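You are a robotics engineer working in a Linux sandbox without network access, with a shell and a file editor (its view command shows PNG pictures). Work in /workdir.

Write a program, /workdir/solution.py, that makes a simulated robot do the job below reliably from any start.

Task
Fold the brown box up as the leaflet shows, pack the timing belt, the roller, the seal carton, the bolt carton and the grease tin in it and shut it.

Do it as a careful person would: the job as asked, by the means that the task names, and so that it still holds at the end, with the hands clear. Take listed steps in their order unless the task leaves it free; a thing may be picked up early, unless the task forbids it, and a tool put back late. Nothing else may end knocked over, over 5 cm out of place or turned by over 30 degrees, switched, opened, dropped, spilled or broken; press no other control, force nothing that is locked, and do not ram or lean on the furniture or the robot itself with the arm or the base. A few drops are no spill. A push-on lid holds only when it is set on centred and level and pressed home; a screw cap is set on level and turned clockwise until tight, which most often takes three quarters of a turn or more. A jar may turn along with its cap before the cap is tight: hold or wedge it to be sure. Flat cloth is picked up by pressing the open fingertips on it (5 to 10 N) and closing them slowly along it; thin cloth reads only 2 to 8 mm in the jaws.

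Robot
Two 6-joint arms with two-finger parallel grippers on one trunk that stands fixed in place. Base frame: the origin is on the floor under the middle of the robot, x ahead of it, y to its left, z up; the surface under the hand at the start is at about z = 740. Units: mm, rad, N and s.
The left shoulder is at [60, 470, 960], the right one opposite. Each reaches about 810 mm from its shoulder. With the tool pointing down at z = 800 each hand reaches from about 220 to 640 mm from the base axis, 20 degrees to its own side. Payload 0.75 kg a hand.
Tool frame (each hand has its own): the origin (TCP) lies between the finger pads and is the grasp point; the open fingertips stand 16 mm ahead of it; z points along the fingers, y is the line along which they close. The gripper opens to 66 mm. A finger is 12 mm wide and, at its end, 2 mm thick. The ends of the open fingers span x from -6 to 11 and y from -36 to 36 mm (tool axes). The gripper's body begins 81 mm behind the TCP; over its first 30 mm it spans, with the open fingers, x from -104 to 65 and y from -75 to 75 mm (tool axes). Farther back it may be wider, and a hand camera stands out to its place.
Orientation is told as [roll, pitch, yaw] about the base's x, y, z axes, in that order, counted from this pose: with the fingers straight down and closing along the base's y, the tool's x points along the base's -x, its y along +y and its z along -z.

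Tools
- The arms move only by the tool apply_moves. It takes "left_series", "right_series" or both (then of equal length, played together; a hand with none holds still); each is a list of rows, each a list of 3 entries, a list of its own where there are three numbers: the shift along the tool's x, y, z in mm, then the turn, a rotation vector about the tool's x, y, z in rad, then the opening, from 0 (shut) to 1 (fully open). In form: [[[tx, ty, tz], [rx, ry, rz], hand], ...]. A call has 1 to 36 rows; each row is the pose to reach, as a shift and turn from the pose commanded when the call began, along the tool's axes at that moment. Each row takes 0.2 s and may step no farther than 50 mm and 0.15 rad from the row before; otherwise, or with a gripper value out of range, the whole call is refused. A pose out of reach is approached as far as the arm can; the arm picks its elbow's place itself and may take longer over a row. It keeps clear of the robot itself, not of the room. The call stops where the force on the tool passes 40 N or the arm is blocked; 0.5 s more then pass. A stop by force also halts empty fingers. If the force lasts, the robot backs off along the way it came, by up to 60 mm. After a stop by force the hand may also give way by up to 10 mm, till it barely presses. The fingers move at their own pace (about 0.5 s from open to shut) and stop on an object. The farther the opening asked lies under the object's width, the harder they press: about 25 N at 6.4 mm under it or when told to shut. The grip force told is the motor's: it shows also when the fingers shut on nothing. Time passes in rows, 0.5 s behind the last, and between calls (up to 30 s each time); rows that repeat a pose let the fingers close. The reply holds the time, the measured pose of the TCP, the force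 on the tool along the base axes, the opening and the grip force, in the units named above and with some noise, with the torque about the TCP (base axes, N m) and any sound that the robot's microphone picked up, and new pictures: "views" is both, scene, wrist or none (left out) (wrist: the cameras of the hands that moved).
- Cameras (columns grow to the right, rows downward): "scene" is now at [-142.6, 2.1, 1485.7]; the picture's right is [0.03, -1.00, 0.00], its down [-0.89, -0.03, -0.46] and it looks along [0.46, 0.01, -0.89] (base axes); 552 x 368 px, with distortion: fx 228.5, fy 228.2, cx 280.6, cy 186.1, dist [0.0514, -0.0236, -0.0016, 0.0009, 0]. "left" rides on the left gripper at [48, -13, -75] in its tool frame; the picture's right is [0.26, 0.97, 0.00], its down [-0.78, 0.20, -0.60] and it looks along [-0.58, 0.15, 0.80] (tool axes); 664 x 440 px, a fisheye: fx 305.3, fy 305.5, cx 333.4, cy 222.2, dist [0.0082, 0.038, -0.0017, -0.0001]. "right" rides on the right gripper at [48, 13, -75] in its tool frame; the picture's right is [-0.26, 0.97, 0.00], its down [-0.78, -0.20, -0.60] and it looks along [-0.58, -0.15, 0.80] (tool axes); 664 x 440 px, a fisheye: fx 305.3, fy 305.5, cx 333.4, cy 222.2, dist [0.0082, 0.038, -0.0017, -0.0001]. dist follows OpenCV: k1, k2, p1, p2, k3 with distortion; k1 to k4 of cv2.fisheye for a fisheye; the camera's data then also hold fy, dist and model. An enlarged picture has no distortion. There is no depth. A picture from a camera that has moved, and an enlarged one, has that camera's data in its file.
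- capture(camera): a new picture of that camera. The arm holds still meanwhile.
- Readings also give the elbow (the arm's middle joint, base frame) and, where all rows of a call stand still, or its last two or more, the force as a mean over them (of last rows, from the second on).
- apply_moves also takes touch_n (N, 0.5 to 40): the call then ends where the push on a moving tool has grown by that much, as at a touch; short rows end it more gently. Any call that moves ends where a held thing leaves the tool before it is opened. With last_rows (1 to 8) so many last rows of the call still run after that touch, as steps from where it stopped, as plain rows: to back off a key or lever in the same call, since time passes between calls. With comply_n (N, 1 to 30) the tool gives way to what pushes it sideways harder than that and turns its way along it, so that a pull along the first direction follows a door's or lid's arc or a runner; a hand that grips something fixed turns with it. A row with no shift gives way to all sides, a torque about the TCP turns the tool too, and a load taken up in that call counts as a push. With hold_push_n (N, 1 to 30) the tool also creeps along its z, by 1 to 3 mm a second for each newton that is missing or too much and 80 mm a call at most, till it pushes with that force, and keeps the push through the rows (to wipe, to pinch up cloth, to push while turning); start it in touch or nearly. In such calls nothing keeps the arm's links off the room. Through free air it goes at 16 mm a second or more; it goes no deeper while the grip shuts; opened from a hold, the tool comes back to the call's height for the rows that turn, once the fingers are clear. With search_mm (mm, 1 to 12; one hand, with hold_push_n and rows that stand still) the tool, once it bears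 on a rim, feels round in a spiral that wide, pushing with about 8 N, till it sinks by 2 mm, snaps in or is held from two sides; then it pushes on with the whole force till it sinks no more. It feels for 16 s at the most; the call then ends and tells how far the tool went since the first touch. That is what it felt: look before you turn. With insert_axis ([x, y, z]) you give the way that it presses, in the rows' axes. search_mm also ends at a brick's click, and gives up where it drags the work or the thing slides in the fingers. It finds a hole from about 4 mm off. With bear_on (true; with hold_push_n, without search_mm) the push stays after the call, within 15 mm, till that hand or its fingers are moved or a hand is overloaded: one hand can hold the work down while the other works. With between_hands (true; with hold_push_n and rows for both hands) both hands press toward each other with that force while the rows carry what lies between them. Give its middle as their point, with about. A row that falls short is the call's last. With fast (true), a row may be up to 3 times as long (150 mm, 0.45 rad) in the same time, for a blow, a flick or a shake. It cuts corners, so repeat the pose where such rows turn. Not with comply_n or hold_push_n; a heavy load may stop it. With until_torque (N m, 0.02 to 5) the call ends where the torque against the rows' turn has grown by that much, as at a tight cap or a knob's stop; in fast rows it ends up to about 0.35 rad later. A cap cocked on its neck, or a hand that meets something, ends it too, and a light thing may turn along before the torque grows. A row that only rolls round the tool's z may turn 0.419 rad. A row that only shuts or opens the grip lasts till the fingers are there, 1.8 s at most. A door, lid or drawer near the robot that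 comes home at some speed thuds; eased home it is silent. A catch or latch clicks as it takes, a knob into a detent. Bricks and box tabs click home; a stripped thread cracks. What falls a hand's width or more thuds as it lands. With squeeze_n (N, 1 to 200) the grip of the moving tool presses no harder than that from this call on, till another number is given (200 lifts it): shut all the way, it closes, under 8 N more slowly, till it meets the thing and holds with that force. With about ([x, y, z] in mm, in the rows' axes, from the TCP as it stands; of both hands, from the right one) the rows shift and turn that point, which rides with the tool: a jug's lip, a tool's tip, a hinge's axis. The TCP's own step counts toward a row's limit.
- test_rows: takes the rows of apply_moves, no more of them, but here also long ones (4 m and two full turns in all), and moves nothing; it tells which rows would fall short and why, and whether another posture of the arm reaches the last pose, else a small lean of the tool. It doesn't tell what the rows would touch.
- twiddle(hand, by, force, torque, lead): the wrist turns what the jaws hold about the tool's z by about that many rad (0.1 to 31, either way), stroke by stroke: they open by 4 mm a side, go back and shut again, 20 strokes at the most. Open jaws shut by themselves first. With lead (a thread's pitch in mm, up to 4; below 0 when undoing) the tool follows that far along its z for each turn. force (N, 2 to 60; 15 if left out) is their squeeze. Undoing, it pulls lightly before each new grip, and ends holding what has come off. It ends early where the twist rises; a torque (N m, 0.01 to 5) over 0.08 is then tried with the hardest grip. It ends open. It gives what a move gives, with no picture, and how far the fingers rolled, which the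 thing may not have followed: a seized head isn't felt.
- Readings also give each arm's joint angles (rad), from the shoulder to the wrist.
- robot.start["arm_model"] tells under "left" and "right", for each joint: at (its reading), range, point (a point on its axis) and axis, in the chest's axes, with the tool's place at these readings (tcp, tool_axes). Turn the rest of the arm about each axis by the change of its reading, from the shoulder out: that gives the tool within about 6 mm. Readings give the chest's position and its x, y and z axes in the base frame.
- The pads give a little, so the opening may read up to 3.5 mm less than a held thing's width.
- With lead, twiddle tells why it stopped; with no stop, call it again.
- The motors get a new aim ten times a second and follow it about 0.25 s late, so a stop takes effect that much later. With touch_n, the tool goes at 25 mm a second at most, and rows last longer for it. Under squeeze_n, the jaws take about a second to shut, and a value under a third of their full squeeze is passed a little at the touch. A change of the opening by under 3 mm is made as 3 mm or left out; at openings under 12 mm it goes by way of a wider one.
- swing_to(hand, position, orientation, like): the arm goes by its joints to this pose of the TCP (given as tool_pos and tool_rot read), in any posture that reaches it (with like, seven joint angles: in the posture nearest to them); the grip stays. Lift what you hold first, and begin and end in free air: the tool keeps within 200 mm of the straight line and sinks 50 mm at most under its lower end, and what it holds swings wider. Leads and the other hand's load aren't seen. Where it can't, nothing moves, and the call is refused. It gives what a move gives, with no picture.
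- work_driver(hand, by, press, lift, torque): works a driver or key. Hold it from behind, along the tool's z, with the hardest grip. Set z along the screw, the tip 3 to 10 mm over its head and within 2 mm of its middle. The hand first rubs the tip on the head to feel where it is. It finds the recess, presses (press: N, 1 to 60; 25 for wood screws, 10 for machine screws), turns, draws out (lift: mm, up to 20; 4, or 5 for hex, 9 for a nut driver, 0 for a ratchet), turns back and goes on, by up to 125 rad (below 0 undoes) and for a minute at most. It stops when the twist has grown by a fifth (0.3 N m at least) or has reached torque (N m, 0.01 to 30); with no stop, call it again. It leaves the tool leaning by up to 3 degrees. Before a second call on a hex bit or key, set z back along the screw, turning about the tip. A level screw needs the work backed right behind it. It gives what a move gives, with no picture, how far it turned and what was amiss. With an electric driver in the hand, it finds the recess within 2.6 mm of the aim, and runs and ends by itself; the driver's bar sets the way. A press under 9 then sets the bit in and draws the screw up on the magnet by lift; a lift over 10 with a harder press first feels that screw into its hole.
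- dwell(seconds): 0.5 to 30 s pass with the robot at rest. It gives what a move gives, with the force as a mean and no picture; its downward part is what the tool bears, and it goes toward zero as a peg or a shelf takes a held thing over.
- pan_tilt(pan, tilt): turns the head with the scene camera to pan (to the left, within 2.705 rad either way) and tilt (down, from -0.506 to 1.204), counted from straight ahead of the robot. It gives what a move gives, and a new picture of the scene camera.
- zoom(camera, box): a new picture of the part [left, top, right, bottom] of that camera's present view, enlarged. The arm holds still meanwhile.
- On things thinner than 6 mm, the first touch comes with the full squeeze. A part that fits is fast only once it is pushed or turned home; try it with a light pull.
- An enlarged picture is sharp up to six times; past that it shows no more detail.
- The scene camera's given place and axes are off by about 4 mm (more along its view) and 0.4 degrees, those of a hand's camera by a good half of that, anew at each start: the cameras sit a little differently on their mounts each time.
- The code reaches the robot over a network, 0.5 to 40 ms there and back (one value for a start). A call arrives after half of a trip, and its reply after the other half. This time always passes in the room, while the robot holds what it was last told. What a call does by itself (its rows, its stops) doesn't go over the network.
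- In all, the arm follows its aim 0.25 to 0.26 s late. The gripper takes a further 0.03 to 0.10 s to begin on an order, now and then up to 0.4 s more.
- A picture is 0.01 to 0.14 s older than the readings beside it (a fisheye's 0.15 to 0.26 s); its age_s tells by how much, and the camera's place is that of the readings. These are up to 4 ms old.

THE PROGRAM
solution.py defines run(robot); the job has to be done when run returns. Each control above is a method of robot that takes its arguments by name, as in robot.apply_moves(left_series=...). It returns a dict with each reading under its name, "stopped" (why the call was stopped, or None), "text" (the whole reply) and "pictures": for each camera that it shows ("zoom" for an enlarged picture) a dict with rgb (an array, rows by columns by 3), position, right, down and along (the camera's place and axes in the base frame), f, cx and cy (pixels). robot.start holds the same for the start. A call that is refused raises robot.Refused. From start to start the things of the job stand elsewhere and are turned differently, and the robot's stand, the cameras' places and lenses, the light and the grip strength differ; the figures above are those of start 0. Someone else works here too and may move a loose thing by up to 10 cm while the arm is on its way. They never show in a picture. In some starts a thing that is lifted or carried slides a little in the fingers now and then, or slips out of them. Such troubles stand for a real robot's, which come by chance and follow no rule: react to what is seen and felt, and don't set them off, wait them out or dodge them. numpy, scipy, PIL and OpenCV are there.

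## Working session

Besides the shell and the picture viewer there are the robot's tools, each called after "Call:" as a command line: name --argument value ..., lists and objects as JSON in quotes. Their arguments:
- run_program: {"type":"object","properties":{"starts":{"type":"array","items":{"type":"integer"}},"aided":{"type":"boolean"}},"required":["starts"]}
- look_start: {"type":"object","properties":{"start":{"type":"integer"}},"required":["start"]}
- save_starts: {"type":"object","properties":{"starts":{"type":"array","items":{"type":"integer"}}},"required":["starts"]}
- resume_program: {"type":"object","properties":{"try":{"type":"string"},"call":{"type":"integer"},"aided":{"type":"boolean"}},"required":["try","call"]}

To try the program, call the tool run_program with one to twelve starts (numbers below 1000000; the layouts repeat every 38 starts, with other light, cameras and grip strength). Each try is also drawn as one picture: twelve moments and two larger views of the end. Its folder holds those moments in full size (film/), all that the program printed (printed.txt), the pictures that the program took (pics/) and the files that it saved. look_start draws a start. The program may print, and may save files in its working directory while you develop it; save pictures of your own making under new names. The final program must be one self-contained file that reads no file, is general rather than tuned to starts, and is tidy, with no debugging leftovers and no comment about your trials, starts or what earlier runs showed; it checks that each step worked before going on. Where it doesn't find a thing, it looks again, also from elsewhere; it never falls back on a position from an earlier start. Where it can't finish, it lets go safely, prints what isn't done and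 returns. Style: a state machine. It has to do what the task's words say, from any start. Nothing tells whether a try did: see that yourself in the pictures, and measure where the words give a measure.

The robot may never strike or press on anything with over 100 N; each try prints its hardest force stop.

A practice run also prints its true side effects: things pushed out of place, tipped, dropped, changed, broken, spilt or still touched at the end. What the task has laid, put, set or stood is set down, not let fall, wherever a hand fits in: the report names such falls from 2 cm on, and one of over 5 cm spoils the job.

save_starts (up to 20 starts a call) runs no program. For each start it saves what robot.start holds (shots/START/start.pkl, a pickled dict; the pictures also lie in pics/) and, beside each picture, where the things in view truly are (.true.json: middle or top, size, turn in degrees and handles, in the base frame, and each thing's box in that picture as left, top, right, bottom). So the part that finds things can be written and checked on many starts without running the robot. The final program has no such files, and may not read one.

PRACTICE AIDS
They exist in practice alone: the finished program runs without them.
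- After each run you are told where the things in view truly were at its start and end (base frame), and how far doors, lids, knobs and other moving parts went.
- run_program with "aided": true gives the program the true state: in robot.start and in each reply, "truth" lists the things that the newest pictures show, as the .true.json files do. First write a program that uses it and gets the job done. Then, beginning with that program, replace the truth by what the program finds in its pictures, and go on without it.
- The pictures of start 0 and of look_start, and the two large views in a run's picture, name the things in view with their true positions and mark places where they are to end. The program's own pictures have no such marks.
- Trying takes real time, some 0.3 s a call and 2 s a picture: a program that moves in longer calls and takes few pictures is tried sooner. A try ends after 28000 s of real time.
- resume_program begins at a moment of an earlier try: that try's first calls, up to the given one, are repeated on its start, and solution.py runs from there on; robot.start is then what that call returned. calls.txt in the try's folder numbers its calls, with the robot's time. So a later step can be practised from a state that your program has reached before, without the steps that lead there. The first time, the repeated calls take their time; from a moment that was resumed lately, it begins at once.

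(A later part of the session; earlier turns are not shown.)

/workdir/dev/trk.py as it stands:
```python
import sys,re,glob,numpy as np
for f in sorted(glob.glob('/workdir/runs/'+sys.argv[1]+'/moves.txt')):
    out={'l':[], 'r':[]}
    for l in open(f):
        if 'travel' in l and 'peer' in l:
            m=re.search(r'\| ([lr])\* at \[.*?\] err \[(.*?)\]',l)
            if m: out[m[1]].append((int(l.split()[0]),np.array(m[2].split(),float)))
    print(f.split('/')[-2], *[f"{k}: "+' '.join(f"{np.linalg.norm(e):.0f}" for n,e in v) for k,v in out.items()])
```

Call:
run_program --starts '[40,10,50,52,88,42,43,44,45,49,51,54]' --aided true

```text
start 40: the program ran to its end; ended at 1790 s after 961 calls; force stops 0; side effects: none; picture: runs/141_start40/film.png
truly, at the start (base frame, mm): brown box middle [449.0, -161.0, 741.0], turned 22.0 degrees; timing belt middle [586.0, -441.0, 753.0], turned 124.0 degrees; brown box inside top [449.0, -160.0, 743.0], turned 22.0 degrees; roller middle [352.0, -389.0, 753.0], turned 175.0 degrees; seal carton middle [553.0, 197.0, 751.0], turned -159.0 degrees; bolt carton middle [350.0, 249.0, 752.0], turned -121.0 degrees; grease tin middle [645.0, 351.0, 752.0], turned 112.0 degrees; brown box left side middle [333.0, -208.0, 741.0], turned to 0.0 degrees (shut 90.0, open 0.0); brown box left back ear middle [290.0, -101.0, 741.0], turned to 0.0 degrees (shut 90.0, open 0.0); brown box left front ear middle [377.0, -317.0, 741.0], turned to -0.0 degrees (shut 90.0, open 0.0); brown box back wall middle [406.0, -54.0, 741.0], turned to -0.0 degrees (shut 90.0, open 0.0); brown box front wall middle [492.0, -269.0, 741.0], turned to -0.0 degrees (shut 90.0, open 0.0); brown box wall top middle [503.0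, -294.0, 741.0], turned to -0.0 degrees (shut 90.0, open 0.0); brown box inner wall middle [513.0, -319.0, 741.0], turned to 0.0 degrees (shut 90.0, open 0.0); brown box left lid wing middle [257.0, 9.0, 741.0], turned to 0.0 degrees (shut 90.0, open 0.0); brown box lid flap middle [326.0, 147.0, 741.0], turned to 0.0 degrees (shut 90.0, open 0.0)
truly, at the end (base frame, mm): brown box middle [378.0, -26.0, 741.0], turned 1.0 degrees; timing belt middle [323.0, -19.0, 756.0], turned -89.0 degrees; brown box inside top [378.0, -24.0, 743.0], turned 1.0 degrees; vice jaw middle [283.0, -830.0, 950.0], slid to -0.0 (shut 0.0, open 80.0); vice screw bar middle [208.0, -830.0, 926.0], turned to -0.0 degrees (shut 0.0, open 200.0); scrap tray middle [525.0, 660.0, 753.0], turned -90.0 degrees
truly, parts that move: brown box left side turns from 90 (shut) to 0 (open) degrees: 0 at the start, 0 to 158 on the way, 89.5 at the end; brown box left back ear turns from 90 (shut) to 0 (open) degrees: 0 at the start, -68.9 to 158.2 on the way, 89.4 at the end; brown box left front ear turns from 90 (shut) to 0 (open) degrees: -0 at the start, -69 to 148 on the way, 89.6 at the end; brown box back wall turns from 90 (shut) to 0 (open) degrees: -0 at the start, -0.2 to 90.5 on the way, 87.3 at the end; brown box front wall turns from 90 (shut) to 0 (open) degrees: -0 at the start, -0.2 to 90.7 on the way, 89.4 at the end; brown box wall top turns from 90 (shut) to 0 (open) degrees: -0 at the start, -0 to 97.3 on the way, 92.4 at the end; brown box inner wall turns from 90 (shut) to 0 (open) degrees: 0 at the start, 0 to 109.7 on the way, 86.7 at the end; brown box left lid wing turns from 90 (shut) to 0 (open) degrees: 0 at the start, 0 to 161.5 on the way, 90.1 at the end

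start 10: the program ran to its end; ended at 1666 s after 887 calls; force stops 0; side effects: none; picture: runs/141_start10/film.png
truly, at the start (base frame, mm): brown box middle [361.0, -129.0, 741.0], turned -1.0 degrees; timing belt middle [648.0, -448.0, 753.0], turned -67.0 degrees; brown box inside top [361.0, -127.0, 743.0], turned -1.0 degrees; roller middle [395.0, -496.0, 753.0], turned -18.0 degrees; seal carton middle [543.0, 185.0, 751.0], turned -55.0 degrees; bolt carton middle [401.0, 295.0, 752.0], turned -42.0 degrees; grease tin middle [700.0, 180.0, 752.0], turned 137.0 degrees; scrap tray middle [425.0, 610.0, 753.0], turned -90.0 degrees; brown box front wall middle [358.0, -245.0, 741.0], turned to -0.0 degrees (shut 90.0, open 0.0); brown box wall top middle [357.0, -272.0, 741.0], turned to -0.0 degrees (shut 90.0, open 0.0); brown box inner wall middle [357.0, -299.0, 741.0], turned to 0.0 degrees (shut 90.0, open 0.0); brown box left front ear middle [232.0, -243.0, 741.0], turned to -0.0 degrees (shut 90.0, open 0.0); brown box right front ear middle [483.0, -249.0, 741.0], turned to -0.0 degrees (shut 90.0, open 0.0); brown box left side middle [235.0, -126.0, 741.0], turned to 0.0 degrees (shut 90.0, open 0.0); brown box right side middle [486.0, -132.0, 741.0], turned to 0.0 degrees (shut 90.0, open 0.0); brown box back wall middle [364.0, -13.0, 741.0], turned to -0.0 degrees (shut 90.0, open 0.0)
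truly, at the end (base frame, mm): brown box middle [369.0, -26.0, 741.0], turned 0.0 degrees; timing belt middle [316.0, -20.0, 756.0], turned 90.0 degrees; brown box inside top [369.0, -24.0, 743.0], turned 0.0 degrees; seal carton middle [374.0, 12.0, 754.0], turned -1.0 degrees; scrap tray middle [425.0, 610.0, 753.0], turned -90.0 degrees; vice jaw middle [183.0, -880.0, 950.0], slid to -0.0 (shut 0.0, open 80.0)
truly, parts that move: brown box front wall turns from 90 (shut) to 0 (open) degrees: -0 at the start, -0.2 to 90.6 on the way, 89.4 at the end; brown box wall top turns from 90 (shut) to 0 (open) degrees: -0 at the start, -0 to 97.8 on the way, 93 at the end; brown box inner wall turns from 90 (shut) to 0 (open) degrees: 0 at the start, -0.4 to 109.8 on the way, 86.1 at the end; brown box left front ear turns from 90 (shut) to 0 (open) degrees: -0 at the start, -70 to 160.1 on the way, 89.6 at the end; brown box right front ear turns from 90 (shut) to 0 (open) degrees: -0 at the start, -74.7 to 141.6 on the way, 89.6 at the end; brown box left side turns from 90 (shut) to 0 (open) degrees: 0 at the start, 0 to 158.5 on the way, 89.5 at the end; brown box right side turns from 90 (shut) to 0 (open) degrees: 0 at the start, 0 to 159.8 on the way, 89.6 at the end; brown box back wall turns from 90 (shut) to 0 (open) degrees: -0 at the start, -0.2 to 90.5 on the way, 87.4 at the end

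start 50: the program ran to its end; ended at 1782 s after 934 calls; force stops 0; side effects: none; picture: runs/141_start50/film.png
truly, at the start (base frame, mm): brown box middle [454.0, 13.0, 741.0], turned -14.0 degrees; timing belt middle [588.0, -365.0, 753.0], turned 180.0 degrees; brown box inside top [454.0, 14.0, 743.0], turned -14.0 degrees; roller middle [377.0, -352.0, 753.0], turned -171.0 degrees; seal carton middle [323.0, 458.0, 751.0], turned 128.0 degrees; bolt carton middle [749.0, 354.0, 752.0], turned -71.0 degrees; grease tin middle [671.0, 402.0, 752.0], turned 168.0 degrees; brown box left front ear middle [304.0, -71.0, 741.0], turned to -0.0 degrees (shut 90.0, open 0.0); brown box wall top middle [420.0, -126.0, 741.0], turned to -0.0 degrees (shut 90.0, open 0.0); brown box inner wall middle [413.0, -153.0, 741.0], turned to 0.0 degrees (shut 90.0, open 0.0); brown box front wall middle [426.0, -100.0, 741.0], turned to -0.0 degrees (shut 90.0, open 0.0); brown box left side middle [332.0, 43.0, 741.0], turned to 0.0 degrees (shut 90.0, open 0.0); brown box right front ear middle [548.0, -131.0, 741.0], turned to -0.0 degrees (shut 90.0, open 0.0); brown box right side middle [576.0, -17.0, 741.0], turned to 0.0 degrees (shut 90.0, open 0.0); brown box left back ear middle [359.0, 154.0, 741.0], turned to 0.0 degrees (shut 90.0, open 0.0); scrap tray middle [525.0, 810.0, 753.0], turned -90.0 degrees
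truly, at the end (base frame, mm): brown box middle [374.0, -24.0, 741.0], turned 0.0 degrees; timing belt middle [319.0, -17.0, 756.0], turned -89.0 degrees; brown box inside top [374.0, -22.0, 743.0], turned 0.0 degrees; vice jaw middle [283.0, -680.0, 950.0], slid to -0.0 (shut 0.0, open 80.0); vice screw bar middle [208.0, -680.0, 926.0], turned to -0.0 degrees (shut 0.0, open 200.0)
truly, parts that move: brown box left front ear turns from 90 (shut) to 0 (open) degrees: -0 at the start, -69.2 to 164 on the way, 89.6 at the end; brown box wall top turns from 90 (shut) to 0 (open) degrees: -0 at the start, -0.1 to 98.1 on the way, 92.4 at the end; brown box inner wall turns from 90 (shut) to 0 (open) degrees: 0 at the start, 0 to 109.7 on the way, 86.8 at the end; brown box front wall turns from 90 (shut) to 0 (open) degrees: -0 at the start, -0.4 to 90.7 on the way, 89.4 at the end; brown box left side turns from 90 (shut) to 0 (open) degrees: 0 at the start, 0 to 158.2 on the way, 89.5 at the end; brown box right front ear turns from 90 (shut) to 0 (open) degrees: -0 at the start, -76.9 to 143.7 on the way, 89.6 at the end; brown box right side turns from 90 (shut) to 0 (open) degrees: 0 at the start, 0 to 160.5 on the way, 89.5 at the end; brown box left back ear turns from 90 (shut) to 0 (open) degrees: 0 at the start, -69.2 to 159.8 on the way, 89.4 at the end

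start 52: the program ran to its end; ended at 1779 s after 951 calls; force stops 1, the hardest at 43 N; side effects: none; picture: runs/141_start52/film.png
truly, at the start (base frame, mm): brown box middle [396.0, -116.0, 741.0], turned -1.0 degrees; timing belt middle [501.0, -496.0, 753.0], turned 5.0 degrees; brown box inside top [396.0, -114.0, 743.0], turned -1.0 degrees; roller middle [660.0, -323.0, 753.0], turned -17.0 degrees; seal carton middle [349.0, 329.0, 751.0], turned 73.0 degrees; bolt carton middle [726.0, 268.0, 752.0], turned 86.0 degrees; grease tin middle [540.0, 298.0, 752.0], turned -76.0 degrees; brown box left side middle [270.0, -113.0, 741.0], turned to 0.0 degrees (shut 90.0, open 0.0); brown box left front ear middle [267.0, -230.0, 741.0], turned to -0.0 degrees (shut 90.0, open 0.0); brown box front wall middle [393.0, -231.0, 741.0], turned to -0.0 degrees (shut 90.0, open 0.0); brown box wall top middle [392.0, -259.0, 741.0], turned to -0.0 degrees (shut 90.0, open 0.0); brown box inner wall middle [391.0, -286.0, 741.0], turned to 0.0 degrees (shut 90.0, open 0.0); scrap tray middle [475.0, 660.0, 753.0], turned -90.0 degrees; brown box left back ear middle [273.0, 3.0, 741.0], turned to 0.0 degrees (shut 90.0, open 0.0); brown box back wall middle [399.0, 0.0, 741.0], turned to -0.0 degrees (shut 90.0, open 0.0); brown box right side middle [521.0, -119.0, 741.0], turned to 0.0 degrees (shut 90.0, open 0.0)
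truly, at the end (base frame, mm): brown box middle [369.0, -29.0, 741.0], turned 0.0 degrees; timing belt middle [311.0, -20.0, 756.0], turned 91.0 degrees; brown box inside top [368.0, -28.0, 743.0], turned 0.0 degrees; roller middle [432.0, -56.0, 756.0], turned -46.0 degrees; seal carton middle [369.0, 9.0, 754.0], turned 90.0 degrees; bolt carton middle [372.0, -62.0, 755.0], turned 91.0 degrees; grease tin middle [431.0, 11.0, 755.0], turned 72.0 degrees; vice jaw middle [233.0, -830.0, 950.0], slid to -0.0 (shut 0.0, open 80.0); brown box lid flap middle [367.0, 295.0, 757.0], turned to 53.6 degrees (shut 90.0, open 0.0); vice screw bar middle [158.0, -830.0, 926.0], turned to -0.0 degrees (shut 0.0, open 200.0); scrap tray middle [475.0, 660.0, 753.0], turned -90.0 degrees; brown box left lid wing middle [271.0, 199.0, 760.0], turned to 91.6 degrees (shut 90.0, open 0.0); brown box lid middle [367.0, 197.0, 742.0], turned to -0.0 degrees (shut 90.0, open 0.0)
truly, parts that move: brown box left side turns from 90 (shut) to 0 (open) degrees: 0 at the start, 0 to 158.6 on the way, 89.4 at the end; brown box left front ear turns from 90 (shut) to 0 (open) degrees: -0 at the start, -71.2 to 147.4 on the way, 89.6 at the end; brown box front wall turns from 90 (shut) to 0 (open) degrees: -0 at the start, -0.2 to 90.6 on the way, 89.4 at the end; brown box wall top turns from 90 (shut) to 0 (open) degrees: -0 at the start, -0 to 98 on the way, 91.9 at the end; brown box inner wall turns from 90 (shut) to 0 (open) degrees: 0 at the start, 0 to 109.9 on the way, 87.2 at the end; brown box left back ear turns from 90 (shut) to 0 (open) degrees: 0 at the start, -71.1 to 156.6 on the way, 87.3 at the end; brown box back wall turns from 90 (shut) to 0 (open) degrees: -0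 at the start, -0.2 to 0.3 on the way, 0 at the end; brown box right side turns from 90 (shut) to 0 (open) degrees: 0 at the start, 0 to 160.5 on the way, 89.4 at the end

start 88: the program ran to its end; ended at 1844 s after 969 calls; force stops 0; side effects: none; picture: runs/141_start88/film.png
truly, at the start (base frame, mm): brown box middle [454.0, 13.0, 741.0], turned -14.0 degrees; timing belt middle [588.0, -365.0, 753.0], turned 180.0 degrees; brown box inside top [454.0, 14.0, 743.0], turned -14.0 degrees; roller middle [377.0, -352.0, 753.0], turned -171.0 degrees; seal carton middle [323.0, 458.0, 751.0], turned 128.0 degrees; bolt carton middle [749.0, 354.0, 752.0], turned -71.0 degrees; grease tin middle [671.0, 402.0, 752.0], turned 168.0 degrees; brown box left front ear middle [304.0, -71.0, 741.0], turned to -0.0 degrees (shut 90.0, open 0.0); brown box front wall middle [426.0, -100.0, 741.0], turned to -0.0 degrees (shut 90.0, open 0.0); brown box wall top middle [420.0, -126.0, 741.0], turned to -0.0 degrees (shut 90.0, open 0.0); brown box left side middle [332.0, 43.0, 741.0], turned to 0.0 degrees (shut 90.0, open 0.0); brown box inner wall middle [413.0, -153.0, 741.0], turned to 0.0 degrees (shut 90.0, open 0.0); brown box right front ear middle [548.0, -131.0, 741.0], turned to -0.0 degrees (shut 90.0, open 0.0); brown box left back ear middle [359.0, 154.0, 741.0], turned to 0.0 degrees (shut 90.0, open 0.0); scrap tray middle [525.0, 810.0, 753.0], turned -90.0 degrees; brown box back wall middle [481.0, 125.0, 741.0], turned to -0.0 degrees (shut 90.0, open 0.0)
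truly, at the end (base frame, mm): brown box middle [373.0, -31.0, 741.0], turned 0.0 degrees; timing belt middle [318.0, -24.0, 756.0], turned -90.0 degrees; brown box inside top [373.0, -30.0, 743.0], turned 0.0 degrees; seal carton middle [374.0, 9.0, 754.0], turned 1.0 degrees; vice jaw middle [283.0, -680.0, 950.0], slid to -0.0 (shut 0.0, open 80.0); vice screw bar middle [208.0, -680.0, 926.0], turned to -0.0 degrees (shut 0.0, open 200.0)
truly, parts that move: brown box left front ear turns from 90 (shut) to 0 (open) degrees: -0 at the start, -71.8 to 147.2 on the way, 89.6 at the end; brown box front wall turns from 90 (shut) to 0 (open) degrees: -0 at the start, -0.2 to 90.6 on the way, 89.4 at the end; brown box wall top turns from 90 (shut) to 0 (open) degrees: -0 at the start, -0 to 97.3 on the way, 92.1 at the end; brown box left side turns from 90 (shut) to 0 (open) degrees: 0 at the start, 0 to 159.1 on the way, 89.4 at the end; brown box inner wall turns from 90 (shut) to 0 (open) degrees: 0 at the start, 0 to 110.1 on the way, 87.1 at the end; brown box right front ear turns from 90 (shut) to 0 (open) degrees: -0 at the start, -76.8 to 145.6 on the way, 89.6 at the end; brown box left back ear turns from 90 (shut) to 0 (open) degrees: 0 at the start, -71.8 to 157.8 on the way, 89.4 at the end; brown box back wall turns from 90 (shut) to 0 (open) degrees: -0 at the start, -0.2 to 90.5 on the way, 87.3 at the end

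start 42: the program ran to its end; ended at 1722 s after 935 calls; force stops 0; side effects: none; picture: runs/141_start42/film.png
truly, at the start (base frame, mm): brown box middle [346.0, -86.0, 741.0], turned -12.0 degrees; timing belt middle [657.0, -327.0, 753.0], turned -144.0 degrees; brown box inside top [346.0, -85.0, 743.0], turned -12.0 degrees; roller middle [399.0, -413.0, 753.0], turned -76.0 degrees; seal carton middle [380.0, 447.0, 751.0], turned 168.0 degrees; bolt carton middle [367.0, 325.0, 752.0], turned 3.0 degrees; grease tin middle [564.0, 351.0, 752.0], turned -109.0 degrees; brown box lid flap middle [412.0, 239.0, 741.0], turned to 0.0 degrees (shut 90.0, open 0.0); brown box lid middle [391.0, 135.0, 741.0], turned to 0.0 degrees (shut 90.0, open 0.0); brown box right lid wing middle [505.0, 115.0, 741.0], turned to 0.0 degrees (shut 90.0, open 0.0); brown box left lid wing middle [278.0, 162.0, 741.0], turned to 0.0 degrees (shut 90.0, open 0.0); brown box back wall middle [369.0, 27.0, 741.0], turned to -0.0 degrees (shut 90.0, open 0.0); brown box front wall middle [322.0, -200.0, 741.0], turned to -0.0 degrees (shut 90.0, open 0.0); brown box right back ear middle [492.0, 2.0, 741.0], turned to 0.0 degrees (shut 90.0, open 0.0); brown box wall top middle [317.0, -227.0, 741.0], turned to -0.0 degrees (shut 90.0, open 0.0); brown box left back ear middle [246.0, 52.0, 741.0], turned to 0.0 degrees (shut 90.0, open 0.0)
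truly, at the end (base frame, mm): brown box middle [381.0, -24.0, 741.0], turned 2.0 degrees; timing belt middle [329.0, -26.0, 756.0], turned -88.0 degrees; brown box inside top [381.0, -22.0, 743.0], turned 2.0 degrees; seal carton middle [386.0, 12.0, 754.0], turned 92.0 degrees; vice jaw middle [233.0, -780.0, 950.0], slid to -0.0 (shut 0.0, open 80.0); vice screw bar middle [158.0, -780.0, 926.0], turned to -0.0 degrees (shut 0.0, open 200.0); scrap tray middle [475.0, 710.0, 753.0], turned -90.0 degrees
truly, parts that move: brown box lid flap turns from 90 (shut) to 0 (open) degrees: 0 at the start, 0 to 108 on the way, 86.8 at the end; brown box lid turns from 90 (shut) to 0 (open) degrees: 0 at the start, -0.3 to 92.7 on the way, 92.7 at the end; brown box right lid wing turns from 90 (shut) to 0 (open) degrees: 0 at the start, 0 to 162.7 on the way, 92.6 at the end; brown box left lid wing turns from 90 (shut) to 0 (open) degrees: 0 at the start, 0 to 158.5 on the way, 89.8 at the end; brown box back wall turns from 90 (shut) to 0 (open) degrees: -0 at the start, -0.2 to 90.5 on the way, 87.4 at the end; brown box front wall turns from 90 (shut) to 0 (open) degrees: -0 at the start, -0.2 to 90.7 on the way, 89.4 at the end; brown box right back ear turns from 90 (shut) to 0 (open) degrees: 0 at the start, -75 to 158.1 on the way, 89.4 at the end; brown box wall top turns from 90 (shut) to 0 (open) degrees: -0 at the start, -0 to 97.4 on the way, 92.6 at the end

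start 43: the program ran to its end; ended at 1962 s after 1059 calls; force stops 0; side effects: none; picture: runs/141_start43/film.png
truly, at the start (base frame, mm): brown box middle [308.0, -122.0, 741.0], turned 1.0 degrees; timing belt middle [408.0, -385.0, 753.0], turned -127.0 degrees; brown box inside top [308.0, -120.0, 743.0], turned 1.0 degrees; roller middle [512.0, -302.0, 753.0], turned -93.0 degrees; seal carton middle [299.0, 355.0, 751.0], turned -32.0 degrees; bolt carton middle [604.0, 267.0, 752.0], turned -135.0 degrees; grease tin middle [457.0, 260.0, 752.0], turned -174.0 degrees; brown box front wall middle [309.0, -238.0, 741.0], turned to -0.0 degrees (shut 90.0, open 0.0); brown box right front ear middle [435.0, -238.0, 741.0], turned to -0.0 degrees (shut 90.0, open 0.0); brown box wall top middle [310.0, -265.0, 741.0], turned to -0.0 degrees (shut 90.0, open 0.0); brown box right side middle [433.0, -120.0, 741.0], turned to 0.0 degrees (shut 90.0, open 0.0); brown box inner wall middle [310.0, -292.0, 741.0], turned to 0.0 degrees (shut 90.0, open 0.0); brown box left front ear middle [184.0, -241.0, 741.0], turned to -0.0 degrees (shut 90.0, open 0.0); brown box left side middle [182.0, -124.0, 741.0], turned to 0.0 degrees (shut 90.0, open 0.0); brown box back wall middle [306.0, -6.0, 741.0], turned to -0.0 degrees (shut 90.0, open 0.0); brown box right back ear middle [431.0, -5.0, 741.0], turned to 0.0 degrees (shut 90.0, open 0.0)
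truly, at the end (base frame, mm): brown box middle [372.0, -33.0, 741.0], turned 0.0 degrees; timing belt middle [318.0, -28.0, 756.0], turned 91.0 degrees; brown box inside top [372.0, -31.0, 743.0], turned 0.0 degrees; vice jaw middle [133.0, -780.0, 950.0], slid to -0.0 (shut 0.0, open 80.0); scrap tray middle [375.0, 710.0, 753.0], turned -90.0 degrees
truly, parts that move: brown box front wall turns from 90 (shut) to 0 (open) degrees: -0 at the start, -0.2 to 90.7 on the way, 89.4 at the end; brown box right front ear turns from 90 (shut) to 0 (open) degrees: -0 at the start, -75.1 to 144.5 on the way, 89.6 at the end; brown box wall top turns from 90 (shut) to 0 (open) degrees: -0 at the start, -0.1 to 97.5 on the way, 92.3 at the end; brown box right side turns from 90 (shut) to 0 (open) degrees: 0 at the start, 0 to 159.9 on the way, 89.5 at the end; brown box inner wall turns from 90 (shut) to 0 (open) degrees: 0 at the start, 0 to 109.7 on the way, 86.8 at the end; brown box left front ear turns from 90 (shut) to 0 (open) degrees: -0 at the start, -68.5 to 145.4 on the way, 89.6 at the end; brown box left side turns from 90 (shut) to 0 (open) degrees: 0 at the start, 0 to 157.9 on the way, 89.5 at the end; brown box back wall turns from 90 (shut) to 0 (open) degrees: -0 at the start, -0.2 to 90.5 on the way, 87.4 at the end

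start 44: the program ran to its end; ended at 1883 s after 992 calls; force stops 1, the hardest at 40 N; side effects: none; picture: runs/141_start44/film.png
truly, at the start (base frame, mm): brown box middle [462.0, -27.0, 741.0], turned 11.0 degrees; timing belt middle [616.0, -285.0, 753.0], turned 109.0 degrees; brown box inside top [462.0, -25.0, 743.0], turned 11.0 degrees; roller middle [327.0, -289.0, 753.0], turned 152.0 degrees; seal carton middle [422.0, 463.0, 751.0], turned -150.0 degrees; bolt carton middle [667.0, 390.0, 752.0], turned -57.0 degrees; grease tin middle [524.0, 447.0, 752.0], turned 102.0 degrees; brown box left front ear middle [361.0, -166.0, 741.0], turned to -0.0 degrees (shut 90.0, open 0.0); brown box front wall middle [484.0, -140.0, 741.0], turned to -0.0 degrees (shut 90.0, open 0.0); brown box left side middle [338.0, -50.0, 741.0], turned to 0.0 degrees (shut 90.0, open 0.0); brown box wall top middle [489.0, -167.0, 741.0], turned to -0.0 degrees (shut 90.0, open 0.0); brown box inner wall middle [494.0, -194.0, 741.0], turned to 0.0 degrees (shut 90.0, open 0.0); brown box lid flap middle [400.0, 300.0, 741.0], turned to 0.0 degrees (shut 90.0, open 0.0); brown box lid middle [419.0, 196.0, 741.0], turned to 0.0 degrees (shut 90.0, open 0.0); brown box left lid wing middle [305.0, 177.0, 741.0], turned to 0.0 degrees (shut 90.0, open 0.0); brown box left back ear middle [317.0, 63.0, 741.0], turned to 0.0 degrees (shut 90.0, open 0.0)
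truly, at the end (base frame, mm): brown box middle [369.0, -33.0, 741.0], turned -2.0 degrees; timing belt middle [315.0, -23.0, 756.0], turned 88.0 degrees; brown box inside top [369.0, -31.0, 743.0], turned -2.0 degrees; roller middle [431.0, -62.0, 756.0], turned -25.0 degrees; seal carton middle [372.0, 6.0, 754.0], turned 88.0 degrees; bolt carton middle [373.0, -65.0, 755.0], turned -91.0 degrees; grease tin middle [435.0, 3.0, 755.0], turned -140.0 degrees; vice jaw middle [283.0, -680.0, 950.0], slid to -0.0 (shut 0.0, open 80.0); vice screw bar middle [208.0, -680.0, 926.0], turned to -0.0 degrees (shut 0.0, open 200.0); brown box lid flap middle [379.0, 292.0, 757.0], turned to 50.6 degrees (shut 90.0, open 0.0); brown box left lid wing middle [280.0, 200.0, 760.0], turned to 91.4 degrees (shut 90.0, open 0.0); brown box lid middle [376.0, 193.0, 742.0], turned to -0.0 degrees (shut 90.0, open 0.0)
truly, parts that move: brown box left front ear turns from 90 (shut) to 0 (open) degrees: -0 at the start, -75.5 to 148.2 on the way, 89.6 at the end; brown box front wall turns from 90 (shut) to 0 (open) degrees: -0 at the start, -0.2 to 90.6 on the way, 89.4 at the end; brown box left side turns from 90 (shut) to 0 (open) degrees: 0 at the start, 0 to 160 on the way, 89.3 at the end; brown box wall top turns from 90 (shut) to 0 (open) degrees: -0 at the start, -0.1 to 96.9 on the way, 91.6 at the end; brown box inner wall turns from 90 (shut) to 0 (open) degrees: 0 at the start, -1.3 to 109.7 on the way, 87.5 at the end; brown box lid flap turns from 90 (shut) to 0 (open) degrees: 0 at the start, 0 to 105.8 on the way, 50.6 at the end; brown box lid turns from 90 (shut) to 0 (open) degrees: 0 at the start, -0.3 to 0.2 on the way, -0 at the end; brown box left lid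 wing turns from 90 (shut) to 0 (open) degrees: 0 at the start, 0 to 158 on the way, 91.4 at the end

start 45: the program ran to its end; ended at 1776 s after 987 calls; force stops 0; side effects: none; picture: runs/141_start45/film.png
truly, at the start (base frame, mm): brown box middle [349.0, -81.0, 741.0], turned 11.0 degrees; timing belt middle [383.0, -401.0, 753.0], turned 156.0 degrees; brown box inside top [348.0, -79.0, 743.0], turned 11.0 degrees; roller middle [521.0, -365.0, 753.0], turned -140.0 degrees; seal carton middle [497.0, 331.0, 751.0], turned 178.0 degrees; bolt carton middle [639.0, 281.0, 752.0], turned -27.0 degrees; grease tin middle [379.0, 334.0, 752.0], turned 161.0 degrees; brown box lid middle [306.0, 141.0, 741.0], turned to 0.0 degrees (shut 90.0, open 0.0); brown box front wall middle [370.0, -195.0, 741.0], turned to -0.0 degrees (shut 90.0, open 0.0); brown box right lid wing middle [419.0, 166.0, 741.0], turned to 0.0 degrees (shut 90.0, open 0.0); brown box back wall middle [327.0, 33.0, 741.0], turned to -0.0 degrees (shut 90.0, open 0.0); brown box wall top middle [375.0, -222.0, 741.0], turned to -0.0 degrees (shut 90.0, open 0.0); brown box left front ear middle [247.0, -220.0, 741.0], turned to -0.0 degrees (shut 90.0, open 0.0); brown box left side middle [225.0, -105.0, 741.0], turned to 0.0 degrees (shut 90.0, open 0.0); brown box lid flap middle [286.0, 246.0, 741.0], turned to 0.0 degrees (shut 90.0, open 0.0); brown box inner wall middle [381.0, -248.0, 741.0], turned to 0.0 degrees (shut 90.0, open 0.0)
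truly, at the end (base frame, mm): brown box middle [373.0, -29.0, 741.0], turned -1.0 degrees; timing belt middle [320.0, -21.0, 756.0], turned 91.0 degrees; brown box inside top [373.0, -27.0, 743.0], turned -1.0 degrees; seal carton middle [377.0, 8.0, 754.0], turned 179.0 degrees; vice jaw middle [183.0, -780.0, 950.0], slid to -0.0 (shut 0.0, open 80.0); scrap tray middle [425.0, 710.0, 753.0], turned -90.0 degrees
truly, parts that move: brown box lid turns from 90 (shut) to 0 (open) degrees: 0 at the start, -0.4 to 92.9 on the way, 92.9 at the end; brown box front wall turns from 90 (shut) to 0 (open) degrees: -0 at the start, -0.3 to 90.7 on the way, 89.4 at the end; brown box right lid wing turns from 90 (shut) to 0 (open) degrees: 0 at the start, 0 to 162.4 on the way, 87.7 at the end; brown box back wall turns from 90 (shut) to 0 (open) degrees: -0 at the start, -0.2 to 90.5 on the way, 87.3 at the end; brown box wall top turns from 90 (shut) to 0 (open) degrees: -0 at the start, -0.1 to 97 on the way, 91.1 at the end; brown box left front ear turns from 90 (shut) to 0 (open) degrees: -0 at the start, -68.9 to 146.7 on the way, 89.6 at the end; brown box left side turns from 90 (shut) to 0 (open) degrees: 0 at the start, 0 to 158.2 on the way, 89.3 at the end; brown box lid flap turns from 90 (shut) to 0 (open) degrees: 0 at the start, 0 to 111.9 on the way, 86.7 at the end

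start 49: the program ran to its end; ended at 1810 s after 976 calls; force stops 0; side effects: none; picture: runs/141_start49/film.png
truly, at the start (base frame, mm): brown box middle [477.0, -79.0, 741.0], turned 27.0 degrees; timing belt middle [700.0, -286.0, 753.0], turned 37.0 degrees; brown box inside top [476.0, -78.0, 743.0], turned 27.0 degrees; roller middle [428.0, -304.0, 753.0], turned 153.0 degrees; seal carton middle [526.0, 370.0, 751.0], turned -70.0 degrees; bolt carton middle [550.0, 467.0, 752.0], turned -25.0 degrees; grease tin middle [599.0, 281.0, 752.0], turned 30.0 degrees; brown box left side middle [365.0, -136.0, 741.0], turned to 0.0 degrees (shut 90.0, open 0.0); brown box left back ear middle [313.0, -33.0, 741.0], turned to 0.0 degrees (shut 90.0, open 0.0); brown box left front ear middle [418.0, -241.0, 741.0], turned to -0.0 degrees (shut 90.0, open 0.0); brown box back wall middle [425.0, 24.0, 741.0], turned to -0.0 degrees (shut 90.0, open 0.0); brown box lid middle [375.0, 122.0, 741.0], turned to 0.0 degrees (shut 90.0, open 0.0); brown box lid flap middle [327.0, 217.0, 741.0], turned to 0.0 degrees (shut 90.0, open 0.0); brown box front wall middle [530.0, -183.0, 741.0], turned to -0.0 degrees (shut 90.0, open 0.0); brown box left lid wing middle [270.0, 73.0, 741.0], turned to 0.0 degrees (shut 90.0, open 0.0); brown box wall top middle [542.0, -207.0, 741.0], turned to -0.0 degrees (shut 90.0, open 0.0)
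truly, at the end (base frame, mm): brown box middle [373.0, -28.0, 741.0], turned 0.0 degrees; timing belt middle [322.0, -22.0, 756.0], turned 89.0 degrees; brown box inside top [373.0, -26.0, 743.0], turned 0.0 degrees; vice jaw middle [283.0, -730.0, 950.0], slid to -0.0 (shut 0.0, open 80.0); vice screw bar middle [208.0, -730.0, 926.0], turned to -0.0 degrees (shut 0.0, open 200.0)
truly, parts that move: brown box left side turns from 90 (shut) to 0 (open) degrees: 0 at the start, 0 to 158.2 on the way, 89.5 at the end; brown box left back ear turns from 90 (shut) to 0 (open) degrees: 0 at the start, -68.7 to 157.5 on the way, 89.4 at the end; brown box left front ear turns from 90 (shut) to 0 (open) degrees: -0 at the start, -68.7 to 145.7 on the way, 89.6 at the end; brown box back wall turns from 90 (shut) to 0 (open) degrees: -0 at the start, -0.2 to 90.5 on the way, 87.3 at the end; brown box lid turns from 90 (shut) to 0 (open) degrees: 0 at the start, -0.3 to 92.9 on the way, 92.9 at the end; brown box lid flap turns from 90 (shut) to 0 (open) degrees: 0 at the start, 0 to 108.5 on the way, 86.7 at the end; brown box front wall turns from 90 (shut) to 0 (open) degrees: -0 at the start, -0.2 to 90.7 on the way, 89.4 at the end; brown box left lid wing turns from 90 (shut) to 0 (open) degrees: 0 at the start, 0 to 160.9 on the way, 88.7 at the end

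start 51: the program ran to its end; ended at 1750 s after 941 calls; force stops 0; side effects: none; picture: runs/141_start51/film.png
truly, at the start (base frame, mm): brown box middle [442.0, -35.0, 741.0], turned 11.0 degrees; timing belt middle [571.0, -476.0, 753.0], turned 46.0 degrees; brown box inside top [442.0, -34.0, 743.0], turned 11.0 degrees; roller middle [442.0, -368.0, 753.0], turned -108.0 degrees; seal carton middle [327.0, 390.0, 751.0], turned -64.0 degrees; bolt carton middle [462.0, 466.0, 752.0], turned 13.0 degrees; grease tin middle [612.0, 274.0, 752.0], turned -44.0 degrees; brown box lid middle [398.0, 187.0, 741.0], turned to 0.0 degrees (shut 90.0, open 0.0); brown box back wall middle [419.0, 78.0, 741.0], turned to -0.0 degrees (shut 90.0, open 0.0); brown box left side middle [319.0, -60.0, 741.0], turned to 0.0 degrees (shut 90.0, open 0.0); brown box left front ear middle [342.0, -175.0, 741.0], turned to -0.0 degrees (shut 90.0, open 0.0); brown box left lid wing middle [284.0, 167.0, 741.0], turned to 0.0 degrees (shut 90.0, open 0.0); brown box lid flap middle [377.0, 291.0, 741.0], turned to 0.0 degrees (shut 90.0, open 0.0); brown box right lid wing middle [511.0, 212.0, 741.0], turned to 0.0 degrees (shut 90.0, open 0.0); brown box left back ear middle [296.0, 53.0, 741.0], turned to 0.0 degrees (shut 90.0, open 0.0); brown box right back ear middle [543.0, 102.0, 741.0], turned to 0.0 degrees (shut 90.0, open 0.0)
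truly, at the end (base frame, mm): brown box middle [366.0, -33.0, 741.0], turned 0.0 degrees; timing belt middle [313.0, -26.0, 756.0], turned -90.0 degrees; brown box inside top [366.0, -31.0, 743.0], turned 0.0 degrees; vice jaw middle [233.0, -780.0, 950.0], slid to -0.0 (shut 0.0, open 80.0); vice screw bar middle [158.0, -780.0, 926.0], turned to -0.0 degrees (shut 0.0, open 200.0); scrap tray middle [475.0, 710.0, 753.0], turned -90.0 degrees
truly, parts that move: brown box lid turns from 90 (shut) to 0 (open) degrees: 0 at the start, -0.3 to 92.8 on the way, 92.8 at the end; brown box back wall turns from 90 (shut) to 0 (open) degrees: -0 at the start, -0.2 to 90.5 on the way, 87.3 at the end; brown box left side turns from 90 (shut) to 0 (open) degrees: 0 at the start, 0 to 158.3 on the way, 89.5 at the end; brown box left front ear turns from 90 (shut) to 0 (open) degrees: -0 at the start, -68.9 to 143.4 on the way, 89.6 at the end; brown box left lid wing turns from 90 (shut) to 0 (open) degrees: 0 at the start, 0 to 158.9 on the way, 90 at the end; brown box lid flap turns from 90 (shut) to 0 (open) degrees: 0 at the start, 0 to 108.6 on the way, 86.8 at the end; brown box right lid wing turns from 90 (shut) to 0 (open) degrees: 0 at the start, 0 to 161.9 on the way, 87.7 at the end; brown box left back ear turns from 90 (shut) to 0 (open) degrees: 0 at the start, -68.8 to 156.3 on the way, 89.4 at the end

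start 54: the program ran to its end; ended at 1723 s after 911 calls; force stops 0; side effects: none; picture: runs/141_start54/film.png
truly, at the start (base frame, mm): brown box middle [501.0, -34.0, 741.0], turned 10.0 degrees; timing belt middle [623.0, -364.0, 753.0], turned 139.0 degrees; brown box inside top [501.0, -32.0, 743.0], turned 10.0 degrees; roller middle [378.0, -267.0, 753.0], turned 112.0 degrees; seal carton middle [372.0, 463.0, 751.0], turned 147.0 degrees; bolt carton middle [488.0, 397.0, 752.0], turned 177.0 degrees; grease tin middle [567.0, 499.0, 752.0], turned 174.0 degrees; brown box lid flap middle [443.0, 294.0, 741.0], turned to 0.0 degrees (shut 90.0, open 0.0); brown box lid middle [462.0, 189.0, 741.0], turned to 0.0 degrees (shut 90.0, open 0.0); brown box left lid wing middle [347.0, 172.0, 741.0], turned to 0.0 degrees (shut 90.0, open 0.0); brown box right lid wing middle [575.0, 212.0, 741.0], turned to 0.0 degrees (shut 90.0, open 0.0); brown box left side middle [377.0, -56.0, 741.0], turned to 0.0 degrees (shut 90.0, open 0.0); brown box back wall middle [481.0, 80.0, 741.0], turned to -0.0 degrees (shut 90.0, open 0.0); brown box left front ear middle [398.0, -171.0, 741.0], turned to -0.0 degrees (shut 90.0, open 0.0); brown box left back ear middle [357.0, 58.0, 741.0], turned to 0.0 degrees (shut 90.0, open 0.0); brown box right back ear middle [604.0, 101.0, 741.0], turned to 0.0 degrees (shut 90.0, open 0.0)
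truly, at the end (base frame, mm): brown box middle [374.0, -31.0, 741.0], turned 1.0 degrees; timing belt middle [319.0, -25.0, 756.0], turned -89.0 degrees; brown box inside top [374.0, -29.0, 743.0], turned 1.0 degrees; vice jaw middle [283.0, -680.0, 950.0], slid to -0.0 (shut 0.0, open 80.0); vice screw bar middle [208.0, -680.0, 926.0], turned to -0.0 degrees (shut 0.0, open 200.0)
truly, parts that move: brown box lid flap turns from 90 (shut) to 0 (open) degrees: 0 at the start, 0 to 108.3 on the way, 90.4 at the end; brown box lid turns from 90 (shut) to 0 (open) degrees: 0 at the start, -0.3 to 89.8 on the way, 89.8 at the end; brown box left lid wing turns from 90 (shut) to 0 (open) degrees: 0 at the start, 0 to 160.5 on the way, 89.1 at the end; brown box right lid wing turns from 90 (shut) to 0 (open) degrees: 0 at the start, 0 to 162.6 on the way, 89.1 at the end; brown box left side turns from 90 (shut) to 0 (open) degrees: 0 at the start, 0 to 159 on the way, 88.7 at the end; brown box back wall turns from 90 (shut) to 0 (open) degrees: -0 at the start, -0.3 to 90.5 on the way, 90 at the end; brown box left front ear turns from 90 (shut) to 0 (open) degrees: -0 at the start, -71.5 to 146.4 on the way, 89.6 at the end; brown box left back ear turns from 90 (shut) to 0 (open) degrees: 0 at the start, -71.4 to 159.9 on the way, 89.6 at the end
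```

```bash
cd /workdir && cat > dev/sum.sh <<'EOF'
for d in /workdir/runs/$1_start*; do echo "--- $(basename $d)"; grep -E "^Failed|^Not done|^The box|NOTE.*stopped|^final|Traceback|Error" $d/printed.txt | cut -c1-170; done
EOF
sh dev/sum.sh 141; python3 dev/trk.py '141_*'
```

```text
--- 141_start10
The box is folded, packed and shut.
final 
--- 141_start40
Failed to raise the far side: the seal carton is not in the fingers.
   NOTE[807] stopped in row 3 (left hand): the held thing left the tool shift:523 carry:1768 pack:2095
Failed to pack the bolt carton: a part slipped out of the fingers.
The box is folded, packed and shut.
final 
--- 141_start42
   NOTE[530] stopped in row 11 (left hand): the held thing left the tool pinch:1345 raise_flap:1408 wing:2065
   NOTE[532] stopped in row 3 (left hand): the held thing left the tool pinch:1345 raise_flap:1408 wing:2065
The box is folded, packed and shut.
final 
--- 141_start43
The box is folded, packed and shut.
final 
--- 141_start44
   NOTE[467] stopped in row 8 (left hand): the force on the tool passed its limit at 40 N drag:1276 bring:1964 prepare:1976
Failed to lock the front wall: a move was stopped: stopped in row 8 (left hand): the force on the tool passed its limit at 40 N (the readings are from after the stop); th
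Failed to raise the lid: a move was stopped: out of reach.
Failed to raise the lid: a move was stopped: out of reach.
Failed to raise the lid: a move was stopped: out of reach.
Failed to raise the lid: a move was stopped: out of reach.
Failed to raise the lid: a move was stopped: out of reach.
Failed to raise the lid: a move was stopped: out of reach.
Failed to raise the lid: a move was stopped: out of reach.
Not done: raise the lid, shut the box.
final flap=51 nw=91
--- 141_start45
   NOTE[588] stopped in row 12 (left hand): the held thing left the tool pinch:1345 raise_flap:1406 wing:2065
The box is folded, packed and shut.
final 
--- 141_start49
   NOTE[158] stopped in row 11 (right hand): the held thing left the tool pinch:1345 raise_flap:1408 side:1997
   NOTE[159] stopped in row 1 (right hand): the held thing left the tool halted:621 pinch:1345 raise_flap:1408
   NOTE[590] stopped in row 11 (left hand): the held thing left the tool pinch:1345 raise_flap:1406 wing:2065
The box is folded, packed and shut.
final 
--- 141_start50
The box is folded, packed and shut.
final 
--- 141_start51
   NOTE[704] stopped in row 4 (right hand): the held thing left the tool shift:523 carry:1768 pack:2095
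Failed to pack the timing belt: a part slipped out of the fingers.
   NOTE[743] stopped in row 11 (right hand): the held thing left the tool travel:547 set_down:1753 carry:1769
Failed to pack the roller: a part slipped out of the fingers.
The box is folded, packed and shut.
final 
--- 141_start52
   NOTE[700] stopped in row 2 (right hand): the force on the tool passed its limit at 43 N pick:1742 carry:1765 pack:2095
Failed to pack the timing belt: a move was stopped: stopped in row 2 (right hand): the force on the tool passed its limit at 43 N (the readings are from after the stop); 
Failed to raise the lid: a move was stopped: out of reach.
Failed to raise the lid: a move was stopped: out of reach.
Failed to raise the lid: a move was stopped: out of reach.
Failed to raise the lid: a move was stopped: out of reach.
Failed to raise the lid: a move was stopped: out of reach.
Failed to raise the lid: a move was stopped: out of reach.
Failed to raise the lid: a move was stopped: out of reach.
Not done: raise the lid, shut the box.
final flap=54 nw=92
--- 141_start54
The box is folded, packed and shut.
final 
--- 141_start88
The box is folded, packed and shut.
final 
141_start10 l: 3 1 3 1 1 1 2 2 2 3 2 2 2 1 2 2 3 4 r: 3 2 3 1 1 4 2 2 2 1 2 2 2 1 1 1 2 1 1 2 2
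141_start40 l: 3 2 6 1 2 1 2 1 1 1 3 1 3 1 0 3 3 r: 1 1 4 1 2 2 5 3 2 2 1 3 2 4 1 1 3 2 1 3 1
141_start42 l: 3 2 2 1 1 2 1 1 1 2 1 1 1 1 1 3 1 3 3 r: 1 1 1 1 1 1 1 2 2 1 1 2 2 1 2 3 1 1 2 1
141_start43 l: 3 1 5 2 3 3 3 1 4 2 3 2 3 3 2 3 5 r: 3 2 2 2 3 2 2 1 2 2 2 1 3 2 5 2 0 4 5 3 3 3
141_start44 l: 3 0 3 1 1 2 2 1 1 2 2 4 1 1 3 2 r: 3 2 1 2 2 2 2 2 1 1 1 2 1 2 2 3 2 2 2 1 1 1 2
141_start45 l: 3 1 3 1 2 1 2 1 0 0 4 2 2 1 2 2 3 2 r: 3 3 1 2 2 1 1 2 3 2 2 1 3 1 3 2 3 2 2 2 2 2 2 2
141_start49 l: 3 1 1 1 1 4 2 2 2 1 1 1 2 1 2 3 2 r: 3 3 2 2 3 2 2 4 2 2 1 1 2 1 3 2 1 1 0 3 3 4 3
141_start50 l: 3 2 4 2 1 1 2 3 2 3 3 1 1 2 2 4 1 r: 3 2 3 3 2 4 2 3 2 2 2 2 2 3 2 2 0 2 3 4 2 3
141_start51 l: 2 1 4 3 1 1 3 2 2 2 2 1 2 2 2 1 2 r: 3 2 1 2 2 1 2 0 2 1 2 2 1 2 1 1 3 2 3 2
141_start52 l: 3 1 2 1 2 2 2 3 2 2 3 1 3 3 2 r: 1 2 2 2 2 2 4 2 2 1 1 1 1 1 2 1 3 3 3 1 3
141_start54 l: 2 1 1 1 3 2 1 2 2 2 3 2 2 2 2 1 1 r: 2 3 2 2 2 2 3 2 3 2 2 1 3 2 1 3 2 1 2 1
141_start88 l: 3 2 2 2 1 3 2 2 1 2 0 1 3 1 1 2 1 r: 1 3 2 2 2 1 4 1 1 1 1 2 2 2 3 2 2 3 1 2 2 1
```

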